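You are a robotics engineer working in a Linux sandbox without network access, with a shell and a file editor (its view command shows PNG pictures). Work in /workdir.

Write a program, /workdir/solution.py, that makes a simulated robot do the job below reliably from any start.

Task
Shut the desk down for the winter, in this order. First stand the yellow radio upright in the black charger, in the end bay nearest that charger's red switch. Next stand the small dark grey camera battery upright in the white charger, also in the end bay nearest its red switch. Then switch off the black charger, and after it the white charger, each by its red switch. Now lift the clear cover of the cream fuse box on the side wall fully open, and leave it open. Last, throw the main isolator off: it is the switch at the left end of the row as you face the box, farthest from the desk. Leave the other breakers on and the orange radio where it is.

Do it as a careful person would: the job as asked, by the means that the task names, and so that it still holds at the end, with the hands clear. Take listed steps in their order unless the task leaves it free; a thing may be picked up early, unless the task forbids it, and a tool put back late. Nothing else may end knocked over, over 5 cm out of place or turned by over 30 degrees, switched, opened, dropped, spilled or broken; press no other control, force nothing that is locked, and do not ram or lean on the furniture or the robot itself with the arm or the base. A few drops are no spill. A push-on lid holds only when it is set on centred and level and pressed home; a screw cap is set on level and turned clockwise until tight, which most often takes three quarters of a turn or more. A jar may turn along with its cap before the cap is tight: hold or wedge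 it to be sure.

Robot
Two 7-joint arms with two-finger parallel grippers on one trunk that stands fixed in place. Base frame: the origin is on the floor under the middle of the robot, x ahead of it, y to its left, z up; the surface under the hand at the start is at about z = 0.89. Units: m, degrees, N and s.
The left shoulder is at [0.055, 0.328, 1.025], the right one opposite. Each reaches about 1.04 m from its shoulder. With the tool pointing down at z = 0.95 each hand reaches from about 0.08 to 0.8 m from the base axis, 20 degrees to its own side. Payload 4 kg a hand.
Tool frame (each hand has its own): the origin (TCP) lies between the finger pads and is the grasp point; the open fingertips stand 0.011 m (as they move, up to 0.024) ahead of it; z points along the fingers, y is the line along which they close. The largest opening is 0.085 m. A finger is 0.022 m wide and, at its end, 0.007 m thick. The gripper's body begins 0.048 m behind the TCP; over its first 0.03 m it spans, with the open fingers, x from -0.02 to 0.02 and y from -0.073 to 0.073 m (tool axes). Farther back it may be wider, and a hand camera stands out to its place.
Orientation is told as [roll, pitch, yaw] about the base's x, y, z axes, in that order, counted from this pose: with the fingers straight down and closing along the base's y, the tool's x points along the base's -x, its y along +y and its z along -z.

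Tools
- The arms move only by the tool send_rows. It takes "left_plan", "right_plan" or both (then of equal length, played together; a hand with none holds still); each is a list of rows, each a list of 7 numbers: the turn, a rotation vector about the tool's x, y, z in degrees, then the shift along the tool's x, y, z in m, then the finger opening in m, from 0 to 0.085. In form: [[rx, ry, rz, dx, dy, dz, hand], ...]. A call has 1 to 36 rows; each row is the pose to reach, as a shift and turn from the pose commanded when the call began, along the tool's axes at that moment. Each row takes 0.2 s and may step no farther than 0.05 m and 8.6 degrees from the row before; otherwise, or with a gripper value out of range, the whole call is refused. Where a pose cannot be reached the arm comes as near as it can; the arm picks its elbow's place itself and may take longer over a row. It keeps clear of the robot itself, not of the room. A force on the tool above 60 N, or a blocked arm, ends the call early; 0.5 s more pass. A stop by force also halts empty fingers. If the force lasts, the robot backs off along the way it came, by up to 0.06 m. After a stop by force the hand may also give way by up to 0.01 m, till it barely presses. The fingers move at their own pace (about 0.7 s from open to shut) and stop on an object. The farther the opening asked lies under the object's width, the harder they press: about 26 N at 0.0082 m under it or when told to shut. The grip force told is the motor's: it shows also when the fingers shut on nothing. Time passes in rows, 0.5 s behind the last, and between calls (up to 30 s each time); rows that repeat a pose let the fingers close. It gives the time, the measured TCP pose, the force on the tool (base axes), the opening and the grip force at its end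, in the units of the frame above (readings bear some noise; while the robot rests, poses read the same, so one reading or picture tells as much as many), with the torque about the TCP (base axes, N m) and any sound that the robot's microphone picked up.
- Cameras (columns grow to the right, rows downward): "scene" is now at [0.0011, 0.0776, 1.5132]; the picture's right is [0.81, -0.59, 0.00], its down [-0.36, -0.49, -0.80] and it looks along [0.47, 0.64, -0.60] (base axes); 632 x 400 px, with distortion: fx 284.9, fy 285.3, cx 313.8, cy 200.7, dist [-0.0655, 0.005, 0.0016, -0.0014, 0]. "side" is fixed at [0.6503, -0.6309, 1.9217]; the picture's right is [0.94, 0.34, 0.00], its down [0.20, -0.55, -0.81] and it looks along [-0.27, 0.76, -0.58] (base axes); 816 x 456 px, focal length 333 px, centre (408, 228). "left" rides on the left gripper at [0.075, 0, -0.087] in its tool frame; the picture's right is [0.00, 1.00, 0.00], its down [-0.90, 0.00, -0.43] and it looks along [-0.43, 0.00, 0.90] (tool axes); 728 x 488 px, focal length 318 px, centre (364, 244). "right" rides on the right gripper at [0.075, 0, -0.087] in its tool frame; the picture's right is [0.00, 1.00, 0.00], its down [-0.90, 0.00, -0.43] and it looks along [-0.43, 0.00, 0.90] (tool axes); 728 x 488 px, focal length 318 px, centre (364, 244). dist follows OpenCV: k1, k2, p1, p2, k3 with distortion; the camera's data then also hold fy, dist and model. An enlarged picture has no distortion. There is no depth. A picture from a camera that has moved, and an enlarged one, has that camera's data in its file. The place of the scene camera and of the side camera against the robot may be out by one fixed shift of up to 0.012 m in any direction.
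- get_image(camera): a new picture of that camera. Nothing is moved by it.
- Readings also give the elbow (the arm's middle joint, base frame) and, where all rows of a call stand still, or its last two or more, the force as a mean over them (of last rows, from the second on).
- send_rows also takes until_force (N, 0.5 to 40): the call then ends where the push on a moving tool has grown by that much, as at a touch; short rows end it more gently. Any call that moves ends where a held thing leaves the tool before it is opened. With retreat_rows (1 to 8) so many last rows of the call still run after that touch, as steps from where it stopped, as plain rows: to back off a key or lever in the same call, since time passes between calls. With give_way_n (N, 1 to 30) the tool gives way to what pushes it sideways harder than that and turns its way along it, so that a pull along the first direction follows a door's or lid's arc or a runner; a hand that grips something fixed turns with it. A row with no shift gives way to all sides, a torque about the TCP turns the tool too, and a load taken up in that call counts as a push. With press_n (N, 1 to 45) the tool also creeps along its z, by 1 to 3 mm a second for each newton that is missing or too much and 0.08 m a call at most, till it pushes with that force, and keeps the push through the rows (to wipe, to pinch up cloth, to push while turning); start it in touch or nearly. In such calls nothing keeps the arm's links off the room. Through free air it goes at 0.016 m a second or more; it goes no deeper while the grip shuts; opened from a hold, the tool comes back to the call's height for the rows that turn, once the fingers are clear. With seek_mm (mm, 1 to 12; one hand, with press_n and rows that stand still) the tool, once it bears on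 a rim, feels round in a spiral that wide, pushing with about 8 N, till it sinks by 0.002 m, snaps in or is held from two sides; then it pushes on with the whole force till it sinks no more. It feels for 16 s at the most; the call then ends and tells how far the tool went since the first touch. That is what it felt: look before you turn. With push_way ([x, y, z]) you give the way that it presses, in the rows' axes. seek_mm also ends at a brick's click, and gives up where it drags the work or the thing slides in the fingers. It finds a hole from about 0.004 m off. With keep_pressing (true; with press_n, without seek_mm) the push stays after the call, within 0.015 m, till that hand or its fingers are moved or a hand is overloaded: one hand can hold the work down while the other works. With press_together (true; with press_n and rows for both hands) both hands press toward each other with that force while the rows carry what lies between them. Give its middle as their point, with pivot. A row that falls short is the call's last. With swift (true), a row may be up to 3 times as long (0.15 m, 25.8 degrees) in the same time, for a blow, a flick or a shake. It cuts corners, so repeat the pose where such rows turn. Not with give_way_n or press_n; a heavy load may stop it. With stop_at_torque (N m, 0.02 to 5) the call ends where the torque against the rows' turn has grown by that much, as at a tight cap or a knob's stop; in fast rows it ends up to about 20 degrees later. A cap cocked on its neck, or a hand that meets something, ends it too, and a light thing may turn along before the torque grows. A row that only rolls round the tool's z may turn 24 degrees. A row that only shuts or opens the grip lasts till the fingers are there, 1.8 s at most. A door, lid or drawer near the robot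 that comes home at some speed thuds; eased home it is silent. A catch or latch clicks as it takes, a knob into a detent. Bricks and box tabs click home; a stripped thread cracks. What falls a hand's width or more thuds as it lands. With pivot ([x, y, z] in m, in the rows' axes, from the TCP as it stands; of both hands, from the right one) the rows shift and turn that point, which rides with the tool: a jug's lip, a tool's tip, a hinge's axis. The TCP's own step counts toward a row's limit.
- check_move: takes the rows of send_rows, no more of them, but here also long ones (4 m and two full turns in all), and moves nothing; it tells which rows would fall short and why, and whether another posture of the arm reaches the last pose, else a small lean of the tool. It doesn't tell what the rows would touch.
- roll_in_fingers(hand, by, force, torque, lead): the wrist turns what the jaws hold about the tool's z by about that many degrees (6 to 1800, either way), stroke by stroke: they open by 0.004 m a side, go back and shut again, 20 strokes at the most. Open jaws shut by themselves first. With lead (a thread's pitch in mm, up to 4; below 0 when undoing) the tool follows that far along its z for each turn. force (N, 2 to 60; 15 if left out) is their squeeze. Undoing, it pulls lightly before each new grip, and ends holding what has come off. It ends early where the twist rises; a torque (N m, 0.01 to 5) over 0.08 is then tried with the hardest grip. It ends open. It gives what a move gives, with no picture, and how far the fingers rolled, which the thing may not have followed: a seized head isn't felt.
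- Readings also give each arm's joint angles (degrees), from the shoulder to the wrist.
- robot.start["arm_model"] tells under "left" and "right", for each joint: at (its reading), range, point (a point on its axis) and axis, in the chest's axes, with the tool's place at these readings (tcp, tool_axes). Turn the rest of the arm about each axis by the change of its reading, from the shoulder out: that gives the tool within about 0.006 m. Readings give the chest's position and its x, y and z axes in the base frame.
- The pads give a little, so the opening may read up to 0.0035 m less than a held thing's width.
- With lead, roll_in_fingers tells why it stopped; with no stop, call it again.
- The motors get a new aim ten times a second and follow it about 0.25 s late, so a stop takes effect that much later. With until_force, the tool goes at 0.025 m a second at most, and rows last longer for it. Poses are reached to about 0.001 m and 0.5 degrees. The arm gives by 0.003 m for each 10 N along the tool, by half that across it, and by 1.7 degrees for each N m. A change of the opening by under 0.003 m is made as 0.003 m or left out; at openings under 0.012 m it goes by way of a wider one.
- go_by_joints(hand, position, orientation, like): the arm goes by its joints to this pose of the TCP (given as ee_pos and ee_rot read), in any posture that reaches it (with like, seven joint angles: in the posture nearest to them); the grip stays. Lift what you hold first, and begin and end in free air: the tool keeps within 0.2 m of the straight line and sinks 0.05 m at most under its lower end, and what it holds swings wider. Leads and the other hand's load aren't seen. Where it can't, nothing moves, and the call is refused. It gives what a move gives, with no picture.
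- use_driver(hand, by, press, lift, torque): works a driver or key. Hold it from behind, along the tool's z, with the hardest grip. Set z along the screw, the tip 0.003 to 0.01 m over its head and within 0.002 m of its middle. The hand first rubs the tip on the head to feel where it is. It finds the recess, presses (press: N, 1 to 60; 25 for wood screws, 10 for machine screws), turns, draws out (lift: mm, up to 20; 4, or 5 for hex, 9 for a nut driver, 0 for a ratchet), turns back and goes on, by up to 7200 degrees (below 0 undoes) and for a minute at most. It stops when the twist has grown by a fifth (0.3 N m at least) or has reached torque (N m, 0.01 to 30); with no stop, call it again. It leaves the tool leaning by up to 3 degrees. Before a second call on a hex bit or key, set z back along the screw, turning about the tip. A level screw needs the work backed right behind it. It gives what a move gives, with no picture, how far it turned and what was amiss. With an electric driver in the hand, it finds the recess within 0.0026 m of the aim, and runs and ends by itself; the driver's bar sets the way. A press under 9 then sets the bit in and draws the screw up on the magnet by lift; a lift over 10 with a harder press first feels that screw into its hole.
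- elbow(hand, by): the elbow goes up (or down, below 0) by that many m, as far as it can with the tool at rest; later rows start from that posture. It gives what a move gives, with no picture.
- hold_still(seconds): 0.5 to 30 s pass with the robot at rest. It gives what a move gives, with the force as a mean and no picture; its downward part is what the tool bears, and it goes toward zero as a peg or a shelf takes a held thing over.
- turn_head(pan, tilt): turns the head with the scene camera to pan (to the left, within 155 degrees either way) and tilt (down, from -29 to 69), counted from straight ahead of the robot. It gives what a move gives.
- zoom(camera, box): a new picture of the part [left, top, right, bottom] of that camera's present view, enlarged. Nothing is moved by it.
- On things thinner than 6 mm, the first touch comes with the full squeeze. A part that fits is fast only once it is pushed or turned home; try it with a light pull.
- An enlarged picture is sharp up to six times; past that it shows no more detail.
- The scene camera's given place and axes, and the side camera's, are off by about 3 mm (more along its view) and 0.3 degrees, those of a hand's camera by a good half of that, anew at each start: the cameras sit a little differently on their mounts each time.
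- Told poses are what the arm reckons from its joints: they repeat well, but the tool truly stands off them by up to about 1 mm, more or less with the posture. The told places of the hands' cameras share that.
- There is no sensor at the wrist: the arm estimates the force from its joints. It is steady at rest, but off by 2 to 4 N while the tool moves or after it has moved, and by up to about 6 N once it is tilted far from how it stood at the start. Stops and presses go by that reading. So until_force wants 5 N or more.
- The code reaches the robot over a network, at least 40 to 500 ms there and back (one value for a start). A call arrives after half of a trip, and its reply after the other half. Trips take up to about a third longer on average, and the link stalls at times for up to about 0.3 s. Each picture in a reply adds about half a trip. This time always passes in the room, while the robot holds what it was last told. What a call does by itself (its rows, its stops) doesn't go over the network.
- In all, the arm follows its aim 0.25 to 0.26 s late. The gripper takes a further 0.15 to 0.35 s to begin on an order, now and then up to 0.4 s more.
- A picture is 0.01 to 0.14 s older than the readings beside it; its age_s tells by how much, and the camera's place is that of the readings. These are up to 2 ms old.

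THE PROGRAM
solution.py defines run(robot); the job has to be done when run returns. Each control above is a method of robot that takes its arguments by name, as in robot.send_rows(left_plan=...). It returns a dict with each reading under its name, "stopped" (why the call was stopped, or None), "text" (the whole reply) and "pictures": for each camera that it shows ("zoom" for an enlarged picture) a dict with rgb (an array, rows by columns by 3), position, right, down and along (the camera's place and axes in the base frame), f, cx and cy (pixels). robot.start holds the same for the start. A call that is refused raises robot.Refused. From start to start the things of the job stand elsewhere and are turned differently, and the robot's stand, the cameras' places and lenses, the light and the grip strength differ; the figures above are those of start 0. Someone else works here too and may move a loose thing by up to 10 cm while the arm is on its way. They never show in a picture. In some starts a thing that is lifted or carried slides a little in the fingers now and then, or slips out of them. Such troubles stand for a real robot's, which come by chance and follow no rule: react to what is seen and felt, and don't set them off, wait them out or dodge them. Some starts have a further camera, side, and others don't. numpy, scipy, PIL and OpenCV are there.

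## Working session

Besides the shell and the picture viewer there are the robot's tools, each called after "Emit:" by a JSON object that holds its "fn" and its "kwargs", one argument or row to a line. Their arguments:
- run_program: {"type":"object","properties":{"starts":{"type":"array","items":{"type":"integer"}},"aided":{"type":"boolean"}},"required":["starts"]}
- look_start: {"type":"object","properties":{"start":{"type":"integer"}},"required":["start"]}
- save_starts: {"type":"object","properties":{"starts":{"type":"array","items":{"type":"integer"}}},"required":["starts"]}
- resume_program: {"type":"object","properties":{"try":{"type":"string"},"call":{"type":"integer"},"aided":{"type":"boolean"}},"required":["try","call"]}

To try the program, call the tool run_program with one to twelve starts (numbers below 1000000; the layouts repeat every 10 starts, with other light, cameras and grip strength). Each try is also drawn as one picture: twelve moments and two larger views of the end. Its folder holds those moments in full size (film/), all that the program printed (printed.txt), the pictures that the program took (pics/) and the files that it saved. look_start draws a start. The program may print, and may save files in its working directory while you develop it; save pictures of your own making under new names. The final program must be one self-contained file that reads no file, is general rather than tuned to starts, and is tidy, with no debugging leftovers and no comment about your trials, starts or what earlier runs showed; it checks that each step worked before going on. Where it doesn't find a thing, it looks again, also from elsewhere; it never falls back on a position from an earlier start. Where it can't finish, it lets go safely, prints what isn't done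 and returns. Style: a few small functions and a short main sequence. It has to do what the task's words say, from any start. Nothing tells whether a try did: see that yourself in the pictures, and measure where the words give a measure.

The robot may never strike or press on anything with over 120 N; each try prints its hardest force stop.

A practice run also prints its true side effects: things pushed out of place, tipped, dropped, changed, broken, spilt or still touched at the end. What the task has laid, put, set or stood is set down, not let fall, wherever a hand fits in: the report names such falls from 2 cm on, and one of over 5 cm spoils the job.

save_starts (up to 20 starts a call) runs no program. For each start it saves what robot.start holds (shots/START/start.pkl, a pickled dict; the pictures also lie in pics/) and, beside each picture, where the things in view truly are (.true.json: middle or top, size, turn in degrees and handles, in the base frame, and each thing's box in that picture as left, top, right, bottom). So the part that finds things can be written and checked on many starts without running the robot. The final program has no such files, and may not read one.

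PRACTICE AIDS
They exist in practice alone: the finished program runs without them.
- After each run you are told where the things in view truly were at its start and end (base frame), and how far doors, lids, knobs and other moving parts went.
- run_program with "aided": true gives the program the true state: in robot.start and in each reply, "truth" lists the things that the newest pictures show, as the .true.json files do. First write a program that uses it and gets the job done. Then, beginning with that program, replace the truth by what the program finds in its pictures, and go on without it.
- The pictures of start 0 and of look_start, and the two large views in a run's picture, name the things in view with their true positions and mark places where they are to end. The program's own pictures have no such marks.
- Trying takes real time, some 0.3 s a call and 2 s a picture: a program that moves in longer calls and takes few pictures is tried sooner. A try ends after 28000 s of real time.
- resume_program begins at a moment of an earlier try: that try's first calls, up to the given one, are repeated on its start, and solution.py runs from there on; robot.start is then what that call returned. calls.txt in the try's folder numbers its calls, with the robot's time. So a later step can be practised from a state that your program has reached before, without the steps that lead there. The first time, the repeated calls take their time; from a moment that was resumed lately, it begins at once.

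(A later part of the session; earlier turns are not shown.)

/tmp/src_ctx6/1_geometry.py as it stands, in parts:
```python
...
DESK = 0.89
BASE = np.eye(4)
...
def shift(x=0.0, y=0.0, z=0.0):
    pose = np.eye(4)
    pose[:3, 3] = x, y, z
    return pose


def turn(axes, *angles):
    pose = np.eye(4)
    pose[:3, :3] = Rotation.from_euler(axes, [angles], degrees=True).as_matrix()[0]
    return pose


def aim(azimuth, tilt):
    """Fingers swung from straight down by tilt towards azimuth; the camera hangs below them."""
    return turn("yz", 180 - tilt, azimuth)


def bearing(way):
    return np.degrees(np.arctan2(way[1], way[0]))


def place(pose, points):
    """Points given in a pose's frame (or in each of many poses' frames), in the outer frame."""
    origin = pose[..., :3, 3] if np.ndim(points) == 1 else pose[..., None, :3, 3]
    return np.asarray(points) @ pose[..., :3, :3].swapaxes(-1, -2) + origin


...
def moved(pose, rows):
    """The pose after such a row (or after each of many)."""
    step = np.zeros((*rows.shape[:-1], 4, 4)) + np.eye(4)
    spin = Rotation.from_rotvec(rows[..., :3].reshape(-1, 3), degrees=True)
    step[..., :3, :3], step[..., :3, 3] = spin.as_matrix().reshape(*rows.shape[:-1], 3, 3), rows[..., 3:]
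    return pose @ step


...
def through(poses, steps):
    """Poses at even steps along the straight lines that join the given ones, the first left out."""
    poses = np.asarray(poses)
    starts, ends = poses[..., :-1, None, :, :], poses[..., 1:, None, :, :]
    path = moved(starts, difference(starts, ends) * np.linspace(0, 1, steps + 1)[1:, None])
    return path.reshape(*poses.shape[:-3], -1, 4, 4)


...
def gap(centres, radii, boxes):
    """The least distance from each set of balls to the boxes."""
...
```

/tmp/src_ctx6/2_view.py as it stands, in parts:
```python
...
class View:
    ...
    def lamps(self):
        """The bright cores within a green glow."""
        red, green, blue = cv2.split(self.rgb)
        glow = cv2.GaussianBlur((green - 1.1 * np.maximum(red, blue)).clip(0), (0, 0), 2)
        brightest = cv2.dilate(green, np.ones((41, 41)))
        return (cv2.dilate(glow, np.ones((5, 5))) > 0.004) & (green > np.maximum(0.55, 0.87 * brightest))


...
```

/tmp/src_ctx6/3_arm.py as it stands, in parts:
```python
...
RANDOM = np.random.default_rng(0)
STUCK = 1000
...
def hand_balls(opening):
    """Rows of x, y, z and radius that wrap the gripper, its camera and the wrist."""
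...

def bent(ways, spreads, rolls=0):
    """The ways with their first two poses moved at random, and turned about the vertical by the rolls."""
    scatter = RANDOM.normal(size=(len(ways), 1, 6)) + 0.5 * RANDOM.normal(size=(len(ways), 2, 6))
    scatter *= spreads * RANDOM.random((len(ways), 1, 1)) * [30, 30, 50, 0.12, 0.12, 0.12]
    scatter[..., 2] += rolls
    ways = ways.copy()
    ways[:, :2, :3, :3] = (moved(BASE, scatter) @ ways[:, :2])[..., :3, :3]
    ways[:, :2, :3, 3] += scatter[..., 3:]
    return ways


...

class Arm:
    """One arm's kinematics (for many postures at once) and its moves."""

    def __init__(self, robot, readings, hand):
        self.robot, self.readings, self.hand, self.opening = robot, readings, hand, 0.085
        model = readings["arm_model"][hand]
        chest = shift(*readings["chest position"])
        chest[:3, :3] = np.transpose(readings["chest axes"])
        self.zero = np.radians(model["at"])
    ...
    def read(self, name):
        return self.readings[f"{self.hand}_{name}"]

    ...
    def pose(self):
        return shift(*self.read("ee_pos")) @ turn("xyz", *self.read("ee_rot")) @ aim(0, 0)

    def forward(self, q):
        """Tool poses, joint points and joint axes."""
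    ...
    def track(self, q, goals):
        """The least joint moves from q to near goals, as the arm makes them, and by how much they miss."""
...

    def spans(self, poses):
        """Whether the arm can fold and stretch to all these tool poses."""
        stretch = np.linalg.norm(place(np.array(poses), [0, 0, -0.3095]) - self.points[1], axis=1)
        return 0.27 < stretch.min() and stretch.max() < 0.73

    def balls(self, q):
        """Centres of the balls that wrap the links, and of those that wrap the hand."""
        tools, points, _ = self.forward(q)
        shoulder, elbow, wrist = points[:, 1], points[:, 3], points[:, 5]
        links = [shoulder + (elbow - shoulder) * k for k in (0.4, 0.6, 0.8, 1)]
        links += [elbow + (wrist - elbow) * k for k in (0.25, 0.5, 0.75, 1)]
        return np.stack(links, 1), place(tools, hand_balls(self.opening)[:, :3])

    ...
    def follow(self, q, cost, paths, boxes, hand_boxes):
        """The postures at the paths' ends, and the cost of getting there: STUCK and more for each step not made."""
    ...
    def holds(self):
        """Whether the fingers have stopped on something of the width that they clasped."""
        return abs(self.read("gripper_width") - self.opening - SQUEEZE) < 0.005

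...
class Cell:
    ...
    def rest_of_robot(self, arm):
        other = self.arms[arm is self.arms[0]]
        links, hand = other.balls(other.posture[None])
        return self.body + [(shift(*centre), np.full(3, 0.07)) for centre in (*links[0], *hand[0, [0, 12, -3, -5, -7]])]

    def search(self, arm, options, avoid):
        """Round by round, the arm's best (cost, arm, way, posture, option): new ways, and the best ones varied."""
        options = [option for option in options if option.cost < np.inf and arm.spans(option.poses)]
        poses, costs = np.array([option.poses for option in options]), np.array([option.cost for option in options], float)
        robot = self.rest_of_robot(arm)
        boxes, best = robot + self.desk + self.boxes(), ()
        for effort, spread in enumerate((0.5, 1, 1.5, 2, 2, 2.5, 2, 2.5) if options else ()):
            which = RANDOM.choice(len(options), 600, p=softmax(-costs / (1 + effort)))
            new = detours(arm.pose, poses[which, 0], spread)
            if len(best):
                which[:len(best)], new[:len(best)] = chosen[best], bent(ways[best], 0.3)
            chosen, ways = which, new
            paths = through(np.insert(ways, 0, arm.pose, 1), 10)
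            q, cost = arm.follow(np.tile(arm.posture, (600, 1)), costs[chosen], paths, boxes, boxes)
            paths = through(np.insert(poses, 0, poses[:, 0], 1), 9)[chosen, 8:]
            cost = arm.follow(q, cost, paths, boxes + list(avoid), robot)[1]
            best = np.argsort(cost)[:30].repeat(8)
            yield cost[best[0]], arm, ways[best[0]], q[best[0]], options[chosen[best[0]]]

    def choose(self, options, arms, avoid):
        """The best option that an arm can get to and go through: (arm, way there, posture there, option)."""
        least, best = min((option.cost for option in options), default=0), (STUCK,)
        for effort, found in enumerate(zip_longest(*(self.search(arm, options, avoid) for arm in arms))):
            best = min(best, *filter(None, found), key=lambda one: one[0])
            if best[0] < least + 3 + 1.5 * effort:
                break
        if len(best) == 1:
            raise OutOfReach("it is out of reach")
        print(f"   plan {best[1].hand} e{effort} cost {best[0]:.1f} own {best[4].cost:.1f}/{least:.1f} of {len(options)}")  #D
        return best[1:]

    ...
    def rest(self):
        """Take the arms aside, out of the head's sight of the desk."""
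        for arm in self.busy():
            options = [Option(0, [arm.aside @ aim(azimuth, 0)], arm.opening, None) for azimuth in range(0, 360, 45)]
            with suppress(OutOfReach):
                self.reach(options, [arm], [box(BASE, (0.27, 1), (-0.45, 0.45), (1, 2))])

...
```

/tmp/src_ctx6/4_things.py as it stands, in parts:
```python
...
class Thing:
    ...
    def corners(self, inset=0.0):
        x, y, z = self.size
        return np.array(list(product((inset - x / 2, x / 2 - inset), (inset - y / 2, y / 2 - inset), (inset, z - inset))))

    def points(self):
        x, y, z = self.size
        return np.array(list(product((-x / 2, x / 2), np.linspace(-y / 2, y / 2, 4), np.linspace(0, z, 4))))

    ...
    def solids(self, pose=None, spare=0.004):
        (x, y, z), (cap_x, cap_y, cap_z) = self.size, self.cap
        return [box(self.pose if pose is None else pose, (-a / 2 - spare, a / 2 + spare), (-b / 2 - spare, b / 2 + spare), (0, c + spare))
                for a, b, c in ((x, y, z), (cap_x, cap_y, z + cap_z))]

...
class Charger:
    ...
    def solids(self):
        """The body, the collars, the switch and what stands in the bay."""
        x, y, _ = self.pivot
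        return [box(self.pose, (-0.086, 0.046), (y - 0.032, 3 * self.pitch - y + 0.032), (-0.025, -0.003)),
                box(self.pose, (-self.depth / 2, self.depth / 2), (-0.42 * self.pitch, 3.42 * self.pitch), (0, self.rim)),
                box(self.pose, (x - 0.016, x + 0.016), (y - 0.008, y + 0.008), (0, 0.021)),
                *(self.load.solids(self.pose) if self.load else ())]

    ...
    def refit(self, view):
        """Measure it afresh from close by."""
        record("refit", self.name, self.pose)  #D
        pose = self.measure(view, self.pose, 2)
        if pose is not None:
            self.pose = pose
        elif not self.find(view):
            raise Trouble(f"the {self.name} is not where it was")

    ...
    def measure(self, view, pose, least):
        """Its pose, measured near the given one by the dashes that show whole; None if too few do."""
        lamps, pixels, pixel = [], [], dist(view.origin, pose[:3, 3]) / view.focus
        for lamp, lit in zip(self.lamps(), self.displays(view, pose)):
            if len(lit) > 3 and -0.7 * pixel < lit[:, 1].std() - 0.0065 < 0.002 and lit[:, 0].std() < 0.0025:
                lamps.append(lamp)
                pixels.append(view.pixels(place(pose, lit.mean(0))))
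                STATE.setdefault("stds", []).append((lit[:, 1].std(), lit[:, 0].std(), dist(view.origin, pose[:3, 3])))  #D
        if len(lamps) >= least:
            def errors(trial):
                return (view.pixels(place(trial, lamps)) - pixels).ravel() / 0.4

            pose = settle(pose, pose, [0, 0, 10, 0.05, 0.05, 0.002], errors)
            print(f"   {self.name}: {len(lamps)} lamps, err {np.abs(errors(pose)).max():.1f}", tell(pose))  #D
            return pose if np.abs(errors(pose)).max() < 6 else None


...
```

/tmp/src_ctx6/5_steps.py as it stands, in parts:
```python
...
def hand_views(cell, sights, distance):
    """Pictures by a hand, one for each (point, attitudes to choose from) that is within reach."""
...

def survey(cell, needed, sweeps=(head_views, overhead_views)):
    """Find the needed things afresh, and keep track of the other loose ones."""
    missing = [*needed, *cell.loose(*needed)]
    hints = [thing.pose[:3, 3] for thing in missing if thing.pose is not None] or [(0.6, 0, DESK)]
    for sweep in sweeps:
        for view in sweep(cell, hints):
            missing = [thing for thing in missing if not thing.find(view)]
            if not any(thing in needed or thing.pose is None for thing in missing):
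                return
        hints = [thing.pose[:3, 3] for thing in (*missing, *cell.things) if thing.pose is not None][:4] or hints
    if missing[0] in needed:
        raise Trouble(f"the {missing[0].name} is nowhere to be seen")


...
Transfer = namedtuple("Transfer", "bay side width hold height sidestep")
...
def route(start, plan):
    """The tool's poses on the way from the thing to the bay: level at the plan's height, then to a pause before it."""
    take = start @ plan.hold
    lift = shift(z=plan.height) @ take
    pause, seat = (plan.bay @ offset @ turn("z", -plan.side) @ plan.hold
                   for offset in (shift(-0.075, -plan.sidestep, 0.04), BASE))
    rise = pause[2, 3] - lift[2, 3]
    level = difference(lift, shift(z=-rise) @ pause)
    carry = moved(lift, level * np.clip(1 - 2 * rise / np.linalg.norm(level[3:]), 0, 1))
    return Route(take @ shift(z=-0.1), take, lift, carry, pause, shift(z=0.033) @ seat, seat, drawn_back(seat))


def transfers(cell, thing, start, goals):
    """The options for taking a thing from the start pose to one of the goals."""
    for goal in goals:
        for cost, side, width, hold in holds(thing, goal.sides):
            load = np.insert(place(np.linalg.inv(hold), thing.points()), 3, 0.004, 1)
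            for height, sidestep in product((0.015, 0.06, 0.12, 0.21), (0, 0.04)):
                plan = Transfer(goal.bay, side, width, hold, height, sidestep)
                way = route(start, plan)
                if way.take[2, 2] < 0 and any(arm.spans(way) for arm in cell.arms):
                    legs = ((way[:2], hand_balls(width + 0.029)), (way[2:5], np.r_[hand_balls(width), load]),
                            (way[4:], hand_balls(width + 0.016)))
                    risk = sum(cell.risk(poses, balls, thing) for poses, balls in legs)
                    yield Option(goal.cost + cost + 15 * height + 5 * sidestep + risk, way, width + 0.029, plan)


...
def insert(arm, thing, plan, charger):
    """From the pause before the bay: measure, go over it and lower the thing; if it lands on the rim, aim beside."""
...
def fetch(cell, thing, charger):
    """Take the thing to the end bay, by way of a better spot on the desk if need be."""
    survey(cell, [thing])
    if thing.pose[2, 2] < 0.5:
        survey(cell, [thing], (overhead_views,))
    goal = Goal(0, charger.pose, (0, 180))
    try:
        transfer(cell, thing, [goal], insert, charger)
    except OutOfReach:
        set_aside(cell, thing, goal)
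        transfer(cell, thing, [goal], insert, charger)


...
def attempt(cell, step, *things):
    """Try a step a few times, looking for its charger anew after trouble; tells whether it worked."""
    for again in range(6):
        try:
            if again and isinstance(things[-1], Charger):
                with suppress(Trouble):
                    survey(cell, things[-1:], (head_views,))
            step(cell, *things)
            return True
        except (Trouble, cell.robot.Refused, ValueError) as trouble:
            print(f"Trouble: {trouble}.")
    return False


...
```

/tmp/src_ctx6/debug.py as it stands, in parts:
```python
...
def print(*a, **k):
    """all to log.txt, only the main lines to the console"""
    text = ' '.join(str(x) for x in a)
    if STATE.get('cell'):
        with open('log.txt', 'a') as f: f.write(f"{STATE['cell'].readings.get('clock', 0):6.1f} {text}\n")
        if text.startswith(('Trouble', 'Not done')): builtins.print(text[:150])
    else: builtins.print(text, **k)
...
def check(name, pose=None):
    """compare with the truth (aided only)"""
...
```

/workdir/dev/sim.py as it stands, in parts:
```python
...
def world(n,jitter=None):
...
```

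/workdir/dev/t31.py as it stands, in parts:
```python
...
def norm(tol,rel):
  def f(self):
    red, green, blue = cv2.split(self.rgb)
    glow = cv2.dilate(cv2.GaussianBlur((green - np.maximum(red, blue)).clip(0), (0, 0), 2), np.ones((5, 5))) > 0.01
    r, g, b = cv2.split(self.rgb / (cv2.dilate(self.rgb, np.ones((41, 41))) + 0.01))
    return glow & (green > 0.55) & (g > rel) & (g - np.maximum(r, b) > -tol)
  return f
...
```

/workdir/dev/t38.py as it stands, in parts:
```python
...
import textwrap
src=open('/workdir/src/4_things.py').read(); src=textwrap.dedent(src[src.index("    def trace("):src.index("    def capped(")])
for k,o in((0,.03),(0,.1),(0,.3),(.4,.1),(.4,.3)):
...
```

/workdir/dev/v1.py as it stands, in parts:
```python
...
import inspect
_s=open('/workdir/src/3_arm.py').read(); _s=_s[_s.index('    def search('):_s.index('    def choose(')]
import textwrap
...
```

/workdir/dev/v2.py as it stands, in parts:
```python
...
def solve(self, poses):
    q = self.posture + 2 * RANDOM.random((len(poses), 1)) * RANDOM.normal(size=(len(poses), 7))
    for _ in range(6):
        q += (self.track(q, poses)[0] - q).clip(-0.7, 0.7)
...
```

```bash
cd /workdir/dev && cat > t48.py <<'EOF'
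exec(open('/workdir/dev/sim.py').read())
with contextlib.redirect_stdout(io.StringIO()): cell,yel,ora,bat,black,white,R=world(1)
ora.pose=R@shift(.478,.52,DESK)@turn('z',-5)
spot=black.pose@shift(-.27,-.2,-.025)
for bite in (0.036,0.028,0.022):
  yel.holds=((45,52,58,62,66,70,74),(0.023,),bite)
  for (cost,side,width,hold) in holds(yel,(0,)):
    out=[]
    for sidestep in (0,.02,.04):
        way=route(spot,Transfer(black.pose,side,width,hold,.015,sidestep))
        load = np.insert(place(np.linalg.inv(hold), yel.points()), 3, 0.004, 1)
        def g(poses,balls):
            c=place(through(poses,12),balls[:,:3]); return [round(1000*gap(c,balls[:,3],b).min()) for b in (cell.desk,ora.solids(),black.solids())]
        out.append(g(way[2:5],np.r_[hand_balls(width),load])[1])
    st=[[round(1000*np.linalg.norm(place(p,[0,0,-.3095])-a.points[1])) for p in (way.hover,way.seat)] for a in cell.arms]
    print(bite,round(np.degrees(np.arccos(-hold[2,2]))),'stretch',st,'take',g(way[:2],hand_balls(width+.029))[0],'carry-orange',out,'seat',g(way[5:7],hand_balls(width+.016)),'leave',g(way[6:],hand_balls(width+.016)))
EOF
python3 t48.py
```

```text
0.036 45 stretch [[945, 937], [767, 757]] take 76 carry-orange [17, 30, 47] seat [99, 35, 54] leave [108, 32, 63]
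0.036 52 stretch [[912, 905], [743, 734]] take 59 carry-orange [3, 21, 39] seat [84, 27, 53] leave [92, 19, 61]
0.036 58 stretch [[887, 881], [724, 717]] take 43 carry-orange [0, 19, 38] seat [68, 19, 51] leave [76, 10, 58]
0.036 62 stretch [[872, 867], [713, 707]] take 33 carry-orange [1, 19, 39] seat [58, 10, 44] leave [66, 4, 51]
0.036 66 stretch [[859, 854], [704, 698]] take 24 carry-orange [2, 20, 39] seat [49, 5, 38] leave [56, 0, 44]
0.036 70 stretch [[847, 843], [695, 691]] take 14 carry-orange [3, 20, 39] seat [39, 5, 32] leave [46, -3, 37]
0.036 74 stretch [[837, 834], [688, 685]] take 4 carry-orange [-1, 15, 34] seat [29, 5, 27] leave [36, -4, 31]
0.028 45 stretch [[947, 939], [769, 759]] take 84 carry-orange [24, 36, 51] seat [107, 35, 62] leave [116, 34, 71]
0.028 52 stretch [[914, 907], [745, 736]] take 67 carry-orange [8, 24, 42] seat [92, 27, 61] leave [100, 21, 69]
0.028 58 stretch [[888, 882], [726, 719]] take 51 carry-orange [1, 19, 38] seat [76, 22, 56] leave [84, 12, 63]
0.028 62 stretch [[873, 868], [715, 708]] take 41 carry-orange [1, 19, 39] seat [66, 14, 49] leave [74, 6, 56]
0.028 66 stretch [[860, 855], [705, 699]] take 32 carry-orange [2, 20, 39] seat [57, 7, 42] leave [64, 1, 48]
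0.028 70 stretch [[848, 844], [697, 692]] take 22 carry-orange [3, 20, 39] seat [47, 5, 35] leave [54, -2, 41]
0.028 74 stretch [[838, 835], [690, 685]] take 12 carry-orange [3, 19, 37] seat [37, 5, 29] leave [44, -4, 34]
0.022 45 stretch [[948, 940], [771, 761]] take 90 carry-orange [26, 40, 55] seat [113, 36, 68] leave [122, 36, 77]
0.022 52 stretch [[915, 908], [747, 738]] take 73 carry-orange [13, 27, 44] seat [98, 27, 67] leave [106, 23, 75]
0.022 58 stretch [[890, 883], [728, 720]] take 57 carry-orange [3, 20, 39] seat [82, 22, 61] leave [90, 13, 68]
0.022 62 stretch [[875, 869], [717, 710]] take 47 carry-orange [1, 19, 39] seat [72, 18, 53] leave [80, 7, 60]
0.022 66 stretch [[861, 856], [707, 700]] take 38 carry-orange [2, 20, 39] seat [63, 9, 45] leave [70, 2, 52]
0.022 70 stretch [[849, 845], [698, 692]] take 28 carry-orange [3, 20, 39] seat [53, 5, 38] leave [60, -1, 44]
0.022 74 stretch [[839, 836], [690, 686]] take 18 carry-orange [3, 20, 39] seat [43, 5, 31] leave [50, -4, 36]
```

```bash
cd /workdir/dev && cat > t47.py <<'EOF'
exec(open('/workdir/dev/sim.py').read())
with contextlib.redirect_stdout(io.StringIO()): cell,yel,ora,bat,black,white,R=world(1)
arm=cell.arms[1]
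for dx,dz in product((-.075,-.065,-.055,-.045),(.04,.05,.06)):
 for sidestep in (0,.025,.04):
  row=[]
  for th,ch in ((yel,black),(bat,white)):
   for (cost,side,width,hold) in holds(th,(0,)):
    tilt=round(np.degrees(np.arccos(-hold[2,2])))
    if tilt>66 or (th is bat and (cost*15+25-tilt>1 or tilt in(35,45))): continue
    pause=ch.pose@shift(dx,-sidestep,dz)@hold; cam=pause@arm.eye
    def px(P): 
        s=place(np.linalg.inv(cam),P); return arm.lens.centre+arm.lens.focus*s[...,:2]/s[...,2:]
    hull=cv2.convexHull(px(place(pause@np.linalg.inv(hold),th.corners())).astype(np.float32))
    out=[]
    for lamp in ch.lamps():
        p=px(place(ch.pose,lamp+np.array([[0,-.012,0],[0,.012,0]])))
        edge=min(p.min(),(arm.lens.size-p).min()); hid=min(-cv2.pointPolygonTest(hull,tuple(map(float,a)),True) for a in p)
        out.append(min(edge,hid))
    row.append(f'{th.name[0]}{tilt}:{sorted(out)[-2]:3.0f}')
  print(dx,dz,sidestep,*row)
EOF
python3 t47.py
```

```text
-0.075 0.04 0 y45: 46 y52: 49 y58: 42 y62: 27 y66: 25 b25: 60 b58: 75
-0.075 0.04 0.025 y45: 42 y52: 21 y58:  5 y62: 15 y66: 25 b25: 77 b58: 78
-0.075 0.04 0.04 y45: 19 y52: -4 y58:  5 y62: 15 y66: 25 b25: 94 b58: 60
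-0.075 0.05 0 y45: 45 y52: 49 y58: 44 y62: 33 y66: 29 b25: 70 b58: 89
-0.075 0.05 0.025 y45: 48 y52: 24 y58: 22 y62: 33 y66: 29 b25: 74 b58: 80
-0.075 0.05 0.04 y45: 25 y52:  8 y58: 22 y62: 33 y66: 29 b25: 97 b58: 77
-0.075 0.06 0 y45: 44 y52: 52 y58: 44 y62: 27 y66:  9 b25: 78 b58:103
-0.075 0.06 0.025 y45: 53 y52: 28 y58: 38 y62: 27 y66:  9 b25: 73 b58: 93
-0.075 0.06 0.04 y45: 30 y52: 22 y58: 38 y62: 27 y66:  9 b25: 94 b58: 93
-0.065 0.04 0 y45: 52 y52: 46 y58: 23 y62: 27 y66: 37 b25: 49 b58: 83
-0.065 0.04 0.025 y45: 27 y52:  5 y58: 17 y62: 27 y66: 37 b25: 82 b58: 66
-0.065 0.04 0.04 y45:  2 y52:  5 y58: 17 y62: 27 y66: 37 b25: 84 b58: 67
-0.065 0.05 0 y45: 51 y52: 50 y58: 35 y62: 32 y66: 16 b25: 58 b58: 98
-0.065 0.05 0.025 y45: 33 y52: 20 y58: 35 y62: 32 y66: 15 b25: 80 b58: 84
-0.065 0.05 0.04 y45:  9 y52: 20 y58: 35 y62: 32 y66: 15 b25: 93 b58: 85
-0.065 0.06 0 y45: 53 y52: 53 y58: 31 y62: 13 y66: -6 b25: 68 b58:112
-0.065 0.06 0.025 y45: 38 y52: 35 y58: 31 y62: 13 y66: -6 b25: 80 b58:102
-0.065 0.06 0.04 y45: 19 y52: 35 y58: 31 y62: 13 y66: -6 b25:101 b58:102
-0.055 0.04 0 y45: 53 y52: 28 y58: 31 y62: 38 y66: 23 b25: 49 b58: 93
-0.055 0.04 0.025 y45: 10 y52: 18 y58: 31 y62: 38 y66: 23 b25: 89 b58: 74
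-0.055 0.04 0.04 y45:  7 y52: 18 y58: 31 y62: 38 y66: 23 b25: 73 b58: 75
-0.055 0.05 0 y45: 58 y52: 34 y58: 34 y62: 17 y66:  0 b25: 52 b58: 95
-0.055 0.05 0.025 y45: 20 y52: 34 y58: 34 y62: 17 y66:  0 b25: 88 b58: 93
-0.055 0.05 0.04 y45: 20 y52: 34 y58: 34 y62: 17 y66: -0 b25: 82 b58: 94
-0.055 0.06 0 y45: 64 y52: 42 y58: 16 y62: -3 y66:-23 b25: 57 b58:111
-0.055 0.06 0.025 y45: 33 y52: 42 y58: 16 y62: -3 y66:-23 b25: 89 b58:111
-0.055 0.06 0.04 y45: 33 y52: 42 y58: 16 y62: -3 y66:-23 b25: 91 b58:112
-0.045 0.04 0 y45: 36 y52: 33 y58: 37 y62: 22 y66:  7 b25: 58 b58: 82
-0.045 0.04 0.025 y45: 21 y52: 33 y58: 37 y62: 22 y66:  7 b25: 86 b58: 82
-0.045 0.04 0.04 y45: 21 y52: 33 y58: 37 y62: 22 y66:  7 b25: 60 b58: 84
-0.045 0.05 0 y45: 42 y52: 42 y58: 18 y62:  1 y66:-18 b25: 63 b58:102
-0.045 0.05 0.025 y45: 34 y52: 42 y58: 18 y62:  0 y66:-18 b25: 96 b58:102
-0.045 0.05 0.04 y45: 34 y52: 42 y58: 18 y62:  0 y66:-18 b25: 71 b58:104
-0.045 0.06 0 y45: 48 y52: 26 y58: -1 y62:-21 y66:-42 b25: 69 b58:101
-0.045 0.06 0.025 y45: 47 y52: 26 y58: -1 y62:-21 y66:-42 b25: 99 b58:101
-0.045 0.06 0.04 y45: 47 y52: 26 y58: -2 y62:-21 y66:-42 b25: 80 b58:101
```

```bash
cd /workdir && python3 - <<'EOF'
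import re
p='src/3_arm.py'; s=open(p).read()
a=s.index('def bent('); b=s.index('class Arm:')
s=s[:a]+'''def bent(ways, spread):
    """The ways with their first two poses moved at random."""
    scatter = RANDOM.normal(size=(len(ways), 1, 6)) + 0.5 * RANDOM.normal(size=(len(ways), 2, 6))
    scatter *= spread * RANDOM.random((len(ways), 1, 1)) * [30, 30, 50, 0.12, 0.12, 0.12]
    ways = ways.copy()
    ways[:, :2, :3, :3] = (moved(BASE, scatter) @ ways[:, :2])[..., :3, :3]
    ways[:, :2, :3, 3] += scatter[..., 3:]
    return ways


'''+s[b:]
s=s.replace('''    def spans(self, poses):''','''    def solve(self, goals):
        """Postures for the goals, found from random ones; not all of them come out right."""
        q = self.posture + 2 * RANDOM.random((len(goals), 1)) * RANDOM.normal(size=(len(goals), 7))
        for _ in range(6):
            q += (self.track(q, goals)[0] - q).clip(-0.7, 0.7)
        return (q + np.pi) % (2 * np.pi) - np.pi

    def detours(self, goals, postures, spread):
        """For each goal, a way to it by two random poses: near the straight line, or near the joints' own way."""
        straight = through(np.stack([np.broadcast_to(self.pose, goals.shape), goals], 1), 3)
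        swung = [self.forward(q)[0] for q in np.linspace(self.posture, postures, 4)[1:3]]
        ways = np.where(RANDOM.random((len(goals), 1, 1, 1)) < 1 / 3, straight, np.stack([*swung, goals], 1))
        ways[:, :2, 2, 3] += 0.12 * RANDOM.random((len(goals), 1))
        return bent(ways, spread)

    def spans(self, poses):''')
a=s.index('    def search('); b=s.index('    def choose(')
s=s[:a]+'''    def search(self, arm, options, avoid):
        """Round by round, the arm's best (cost, arm, way, posture, option): new ways, and the best ones varied."""
        options = [option for option in options if option.cost < np.inf and arm.spans(option.poses)]
        if not options:
            return
        costs = np.array([option.cost for option in options], float)
        tasks = through([[option.poses[0], *option.poses] for option in options], 9)[:, 8:]
        robot = self.rest_of_robot(arm)
        boxes, best = robot + self.desk + self.boxes(), ()
        tried = RANDOM.choice(len(options), 1000, p=softmax(-costs / 3))
        ends = arm.solve(tasks[tried, 0])
        promise = arm.follow(ends, costs[tried], tasks[tried], [*boxes, *avoid], robot)[1]
        promise += 0.06 * np.abs(ends - arm.posture).sum(1)
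        for effort, spread in enumerate((0.5, 1, 1, 1.5, 1.5, 2, 2, 2.5) if promise.min() < STUCK else ()):
            picks = RANDOM.choice(len(tried), 600, p=softmax(-promise / (1 + effort)))
            which, new = tried[picks], arm.detours(tasks[tried[picks], 0], ends[picks], spread)
            if len(best):
                which[:len(best)], new[:len(best)] = chosen[best], bent(ways[best], 0.3)
            chosen, ways = which, new
            paths = through(np.insert(ways, 0, arm.pose, 1), 10)
            q, cost = arm.follow(np.tile(arm.posture, (600, 1)), costs[chosen], paths, boxes, boxes)
            cost = arm.follow(q, cost, tasks[chosen], [*boxes, *avoid], robot)[1]
            best = np.argsort(cost)[:30].repeat(8)
            yield cost[best[0]], arm, ways[best[0]], q[best[0]], options[chosen[best[0]]]

'''+s[b:]
open(p,'w').write(s)

p='src/4_things.py'; s=open(p).read()
s=s.replace("pose = self.measure(view, self.pose, 2)","pose = self.measure(view, self.pose, 1)")
s=s.replace("[0, 0, 10, 0.05, 0.05, 0.002]","[0, 0, 4, 0.05, 0.05, 0.002]")
open(p,'w').write(s)

p='src/5_steps.py'; s=open(p).read()
s=s.replace('''def survey(cell, needed''','''def front_views(cell, hints):
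    """Pictures of the desk by a hand, from the robot's side: much nearer than the head's, and so more exact."""
    sights = [((*hint[:2], DESK), [aim(bearing(hint) + angle, tilt) for tilt in (25, 40) for angle in (0, -20, 20)])
              for hint in hints]
    return hand_views(cell, sights, 0.48)


def survey(cell, needed''')
s=s.replace("shift(-0.075, -plan.sidestep, 0.04)","shift(-0.072, -plan.sidestep, 0.055)")
s=s.replace("(0, 0.04)):","(0, 0.035)):")
s=s.replace('''        survey(cell, [thing], (overhead_views,))
    goal =''','''        survey(cell, [thing], (overhead_views,))
    survey(cell, [charger], (front_views, head_views))
    check(charger.name, charger.pose); check(thing.name, thing.pose)  #D
    cell.rest()
    goal =''')
s=s.replace("survey(cell, things[-1:], (head_views,))","survey(cell, things[-1:], (front_views, head_views))")
open(p,'w').write(s)
EOF
./build.sh && cd dev && export OMP_NUM_THREADS=1 && (python3 bench.py - 1 2 & python3 bench.py - 1 2 hard; wait; python3 e2e.py 1 1 2 3 & python3 e2e.py 2 0 8 1; wait)
```

```text
['-', '1', '2'] n 115 fail 2 cost 2.59 effort 0.19 time 1.22
['-', '1', '2', 'hard'] n 96 fail 1 cost 2.56 effort 0.07 time 1.54
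0 ok 46s l0:1 r0:2 |dock l0:1 l0:1 l0:4 l1:3 |dock l0:1 l0:1 l0:1 l0:5 l0:1 |swit l0:2 |swit l0:1 |open l0:2 l0:1 l0:1 l0:0 l0:0 l0:1 l1:4 |thro l0:1 l0:1 l0:2
1 ok 83s l0:1 r0:2 |dock r0:1 r0:1 W6789969979999879979969999999 l1:10 l0:1 r0:6 r1:3 |dock r0:1 r0:0 r0:0 r0:5 r0:1 |swit r0:2 |swit r0:1 |open r0:2 r0:2 r0:2 r0:1 r0:1 r0:1 l0:1 l0:2 l0:2 |thro l0:1 l0:0 l0:1
8 ok 40s l0:1 r0:2 |dock l0:1 l0:1 l1:5 l0:2 |dock l0:1 l0:1 l0:1 l1:7 l0:2 |swit l1:3 |swit l0:2 |open l0:1 l0:0 l0:0 l0:0 l0:0 l0:0 l1:3 |thro l0:2 l0:0 l0:1 l0:1
2 ok 34s l0:1 r0:2 |dock l0:1 l0:1 l0:4 l0:2 |dock l0:1 l0:1 l0:1 l2:7 l0:2 |swit l0:2 |swit l0:2 |open l0:1 l0:1 l0:1 l0:1 l0:1 l0:1 l1:2 |thro l0:2 l0:1 l0:2
3 ok 32s l0:1 r0:2 |dock r0:1 r0:1 r1:5 r0:2 |dock r0:2 r0:1 r0:1 r0:5 r0:1 |swit r0:2 |swit r0:2 |open r1:4 r0:2 r0:2 r0:1 r0:0 r0:1 l0:1 l0:1 l0:1 l0:2 |thro l0:1 l0:0 l0:1 l0:1 l0:1
1 ok 73s l0:1 r0:2 |dock r0:1 r0:1 W6789969979999879979969999999 l1:10 l0:2 r0:6 r0:3 |dock r0:1 r0:0 r0:0 r0:5 r0:1 |swit r0:2 |swit r0:1 |open r0:2 r0:1 r0:1 r0:0 r0:1 r0:1 l0:1 l0:1 l0:2 |thro l0:1 l0:0 l0:1 l0:1 l0:2
```

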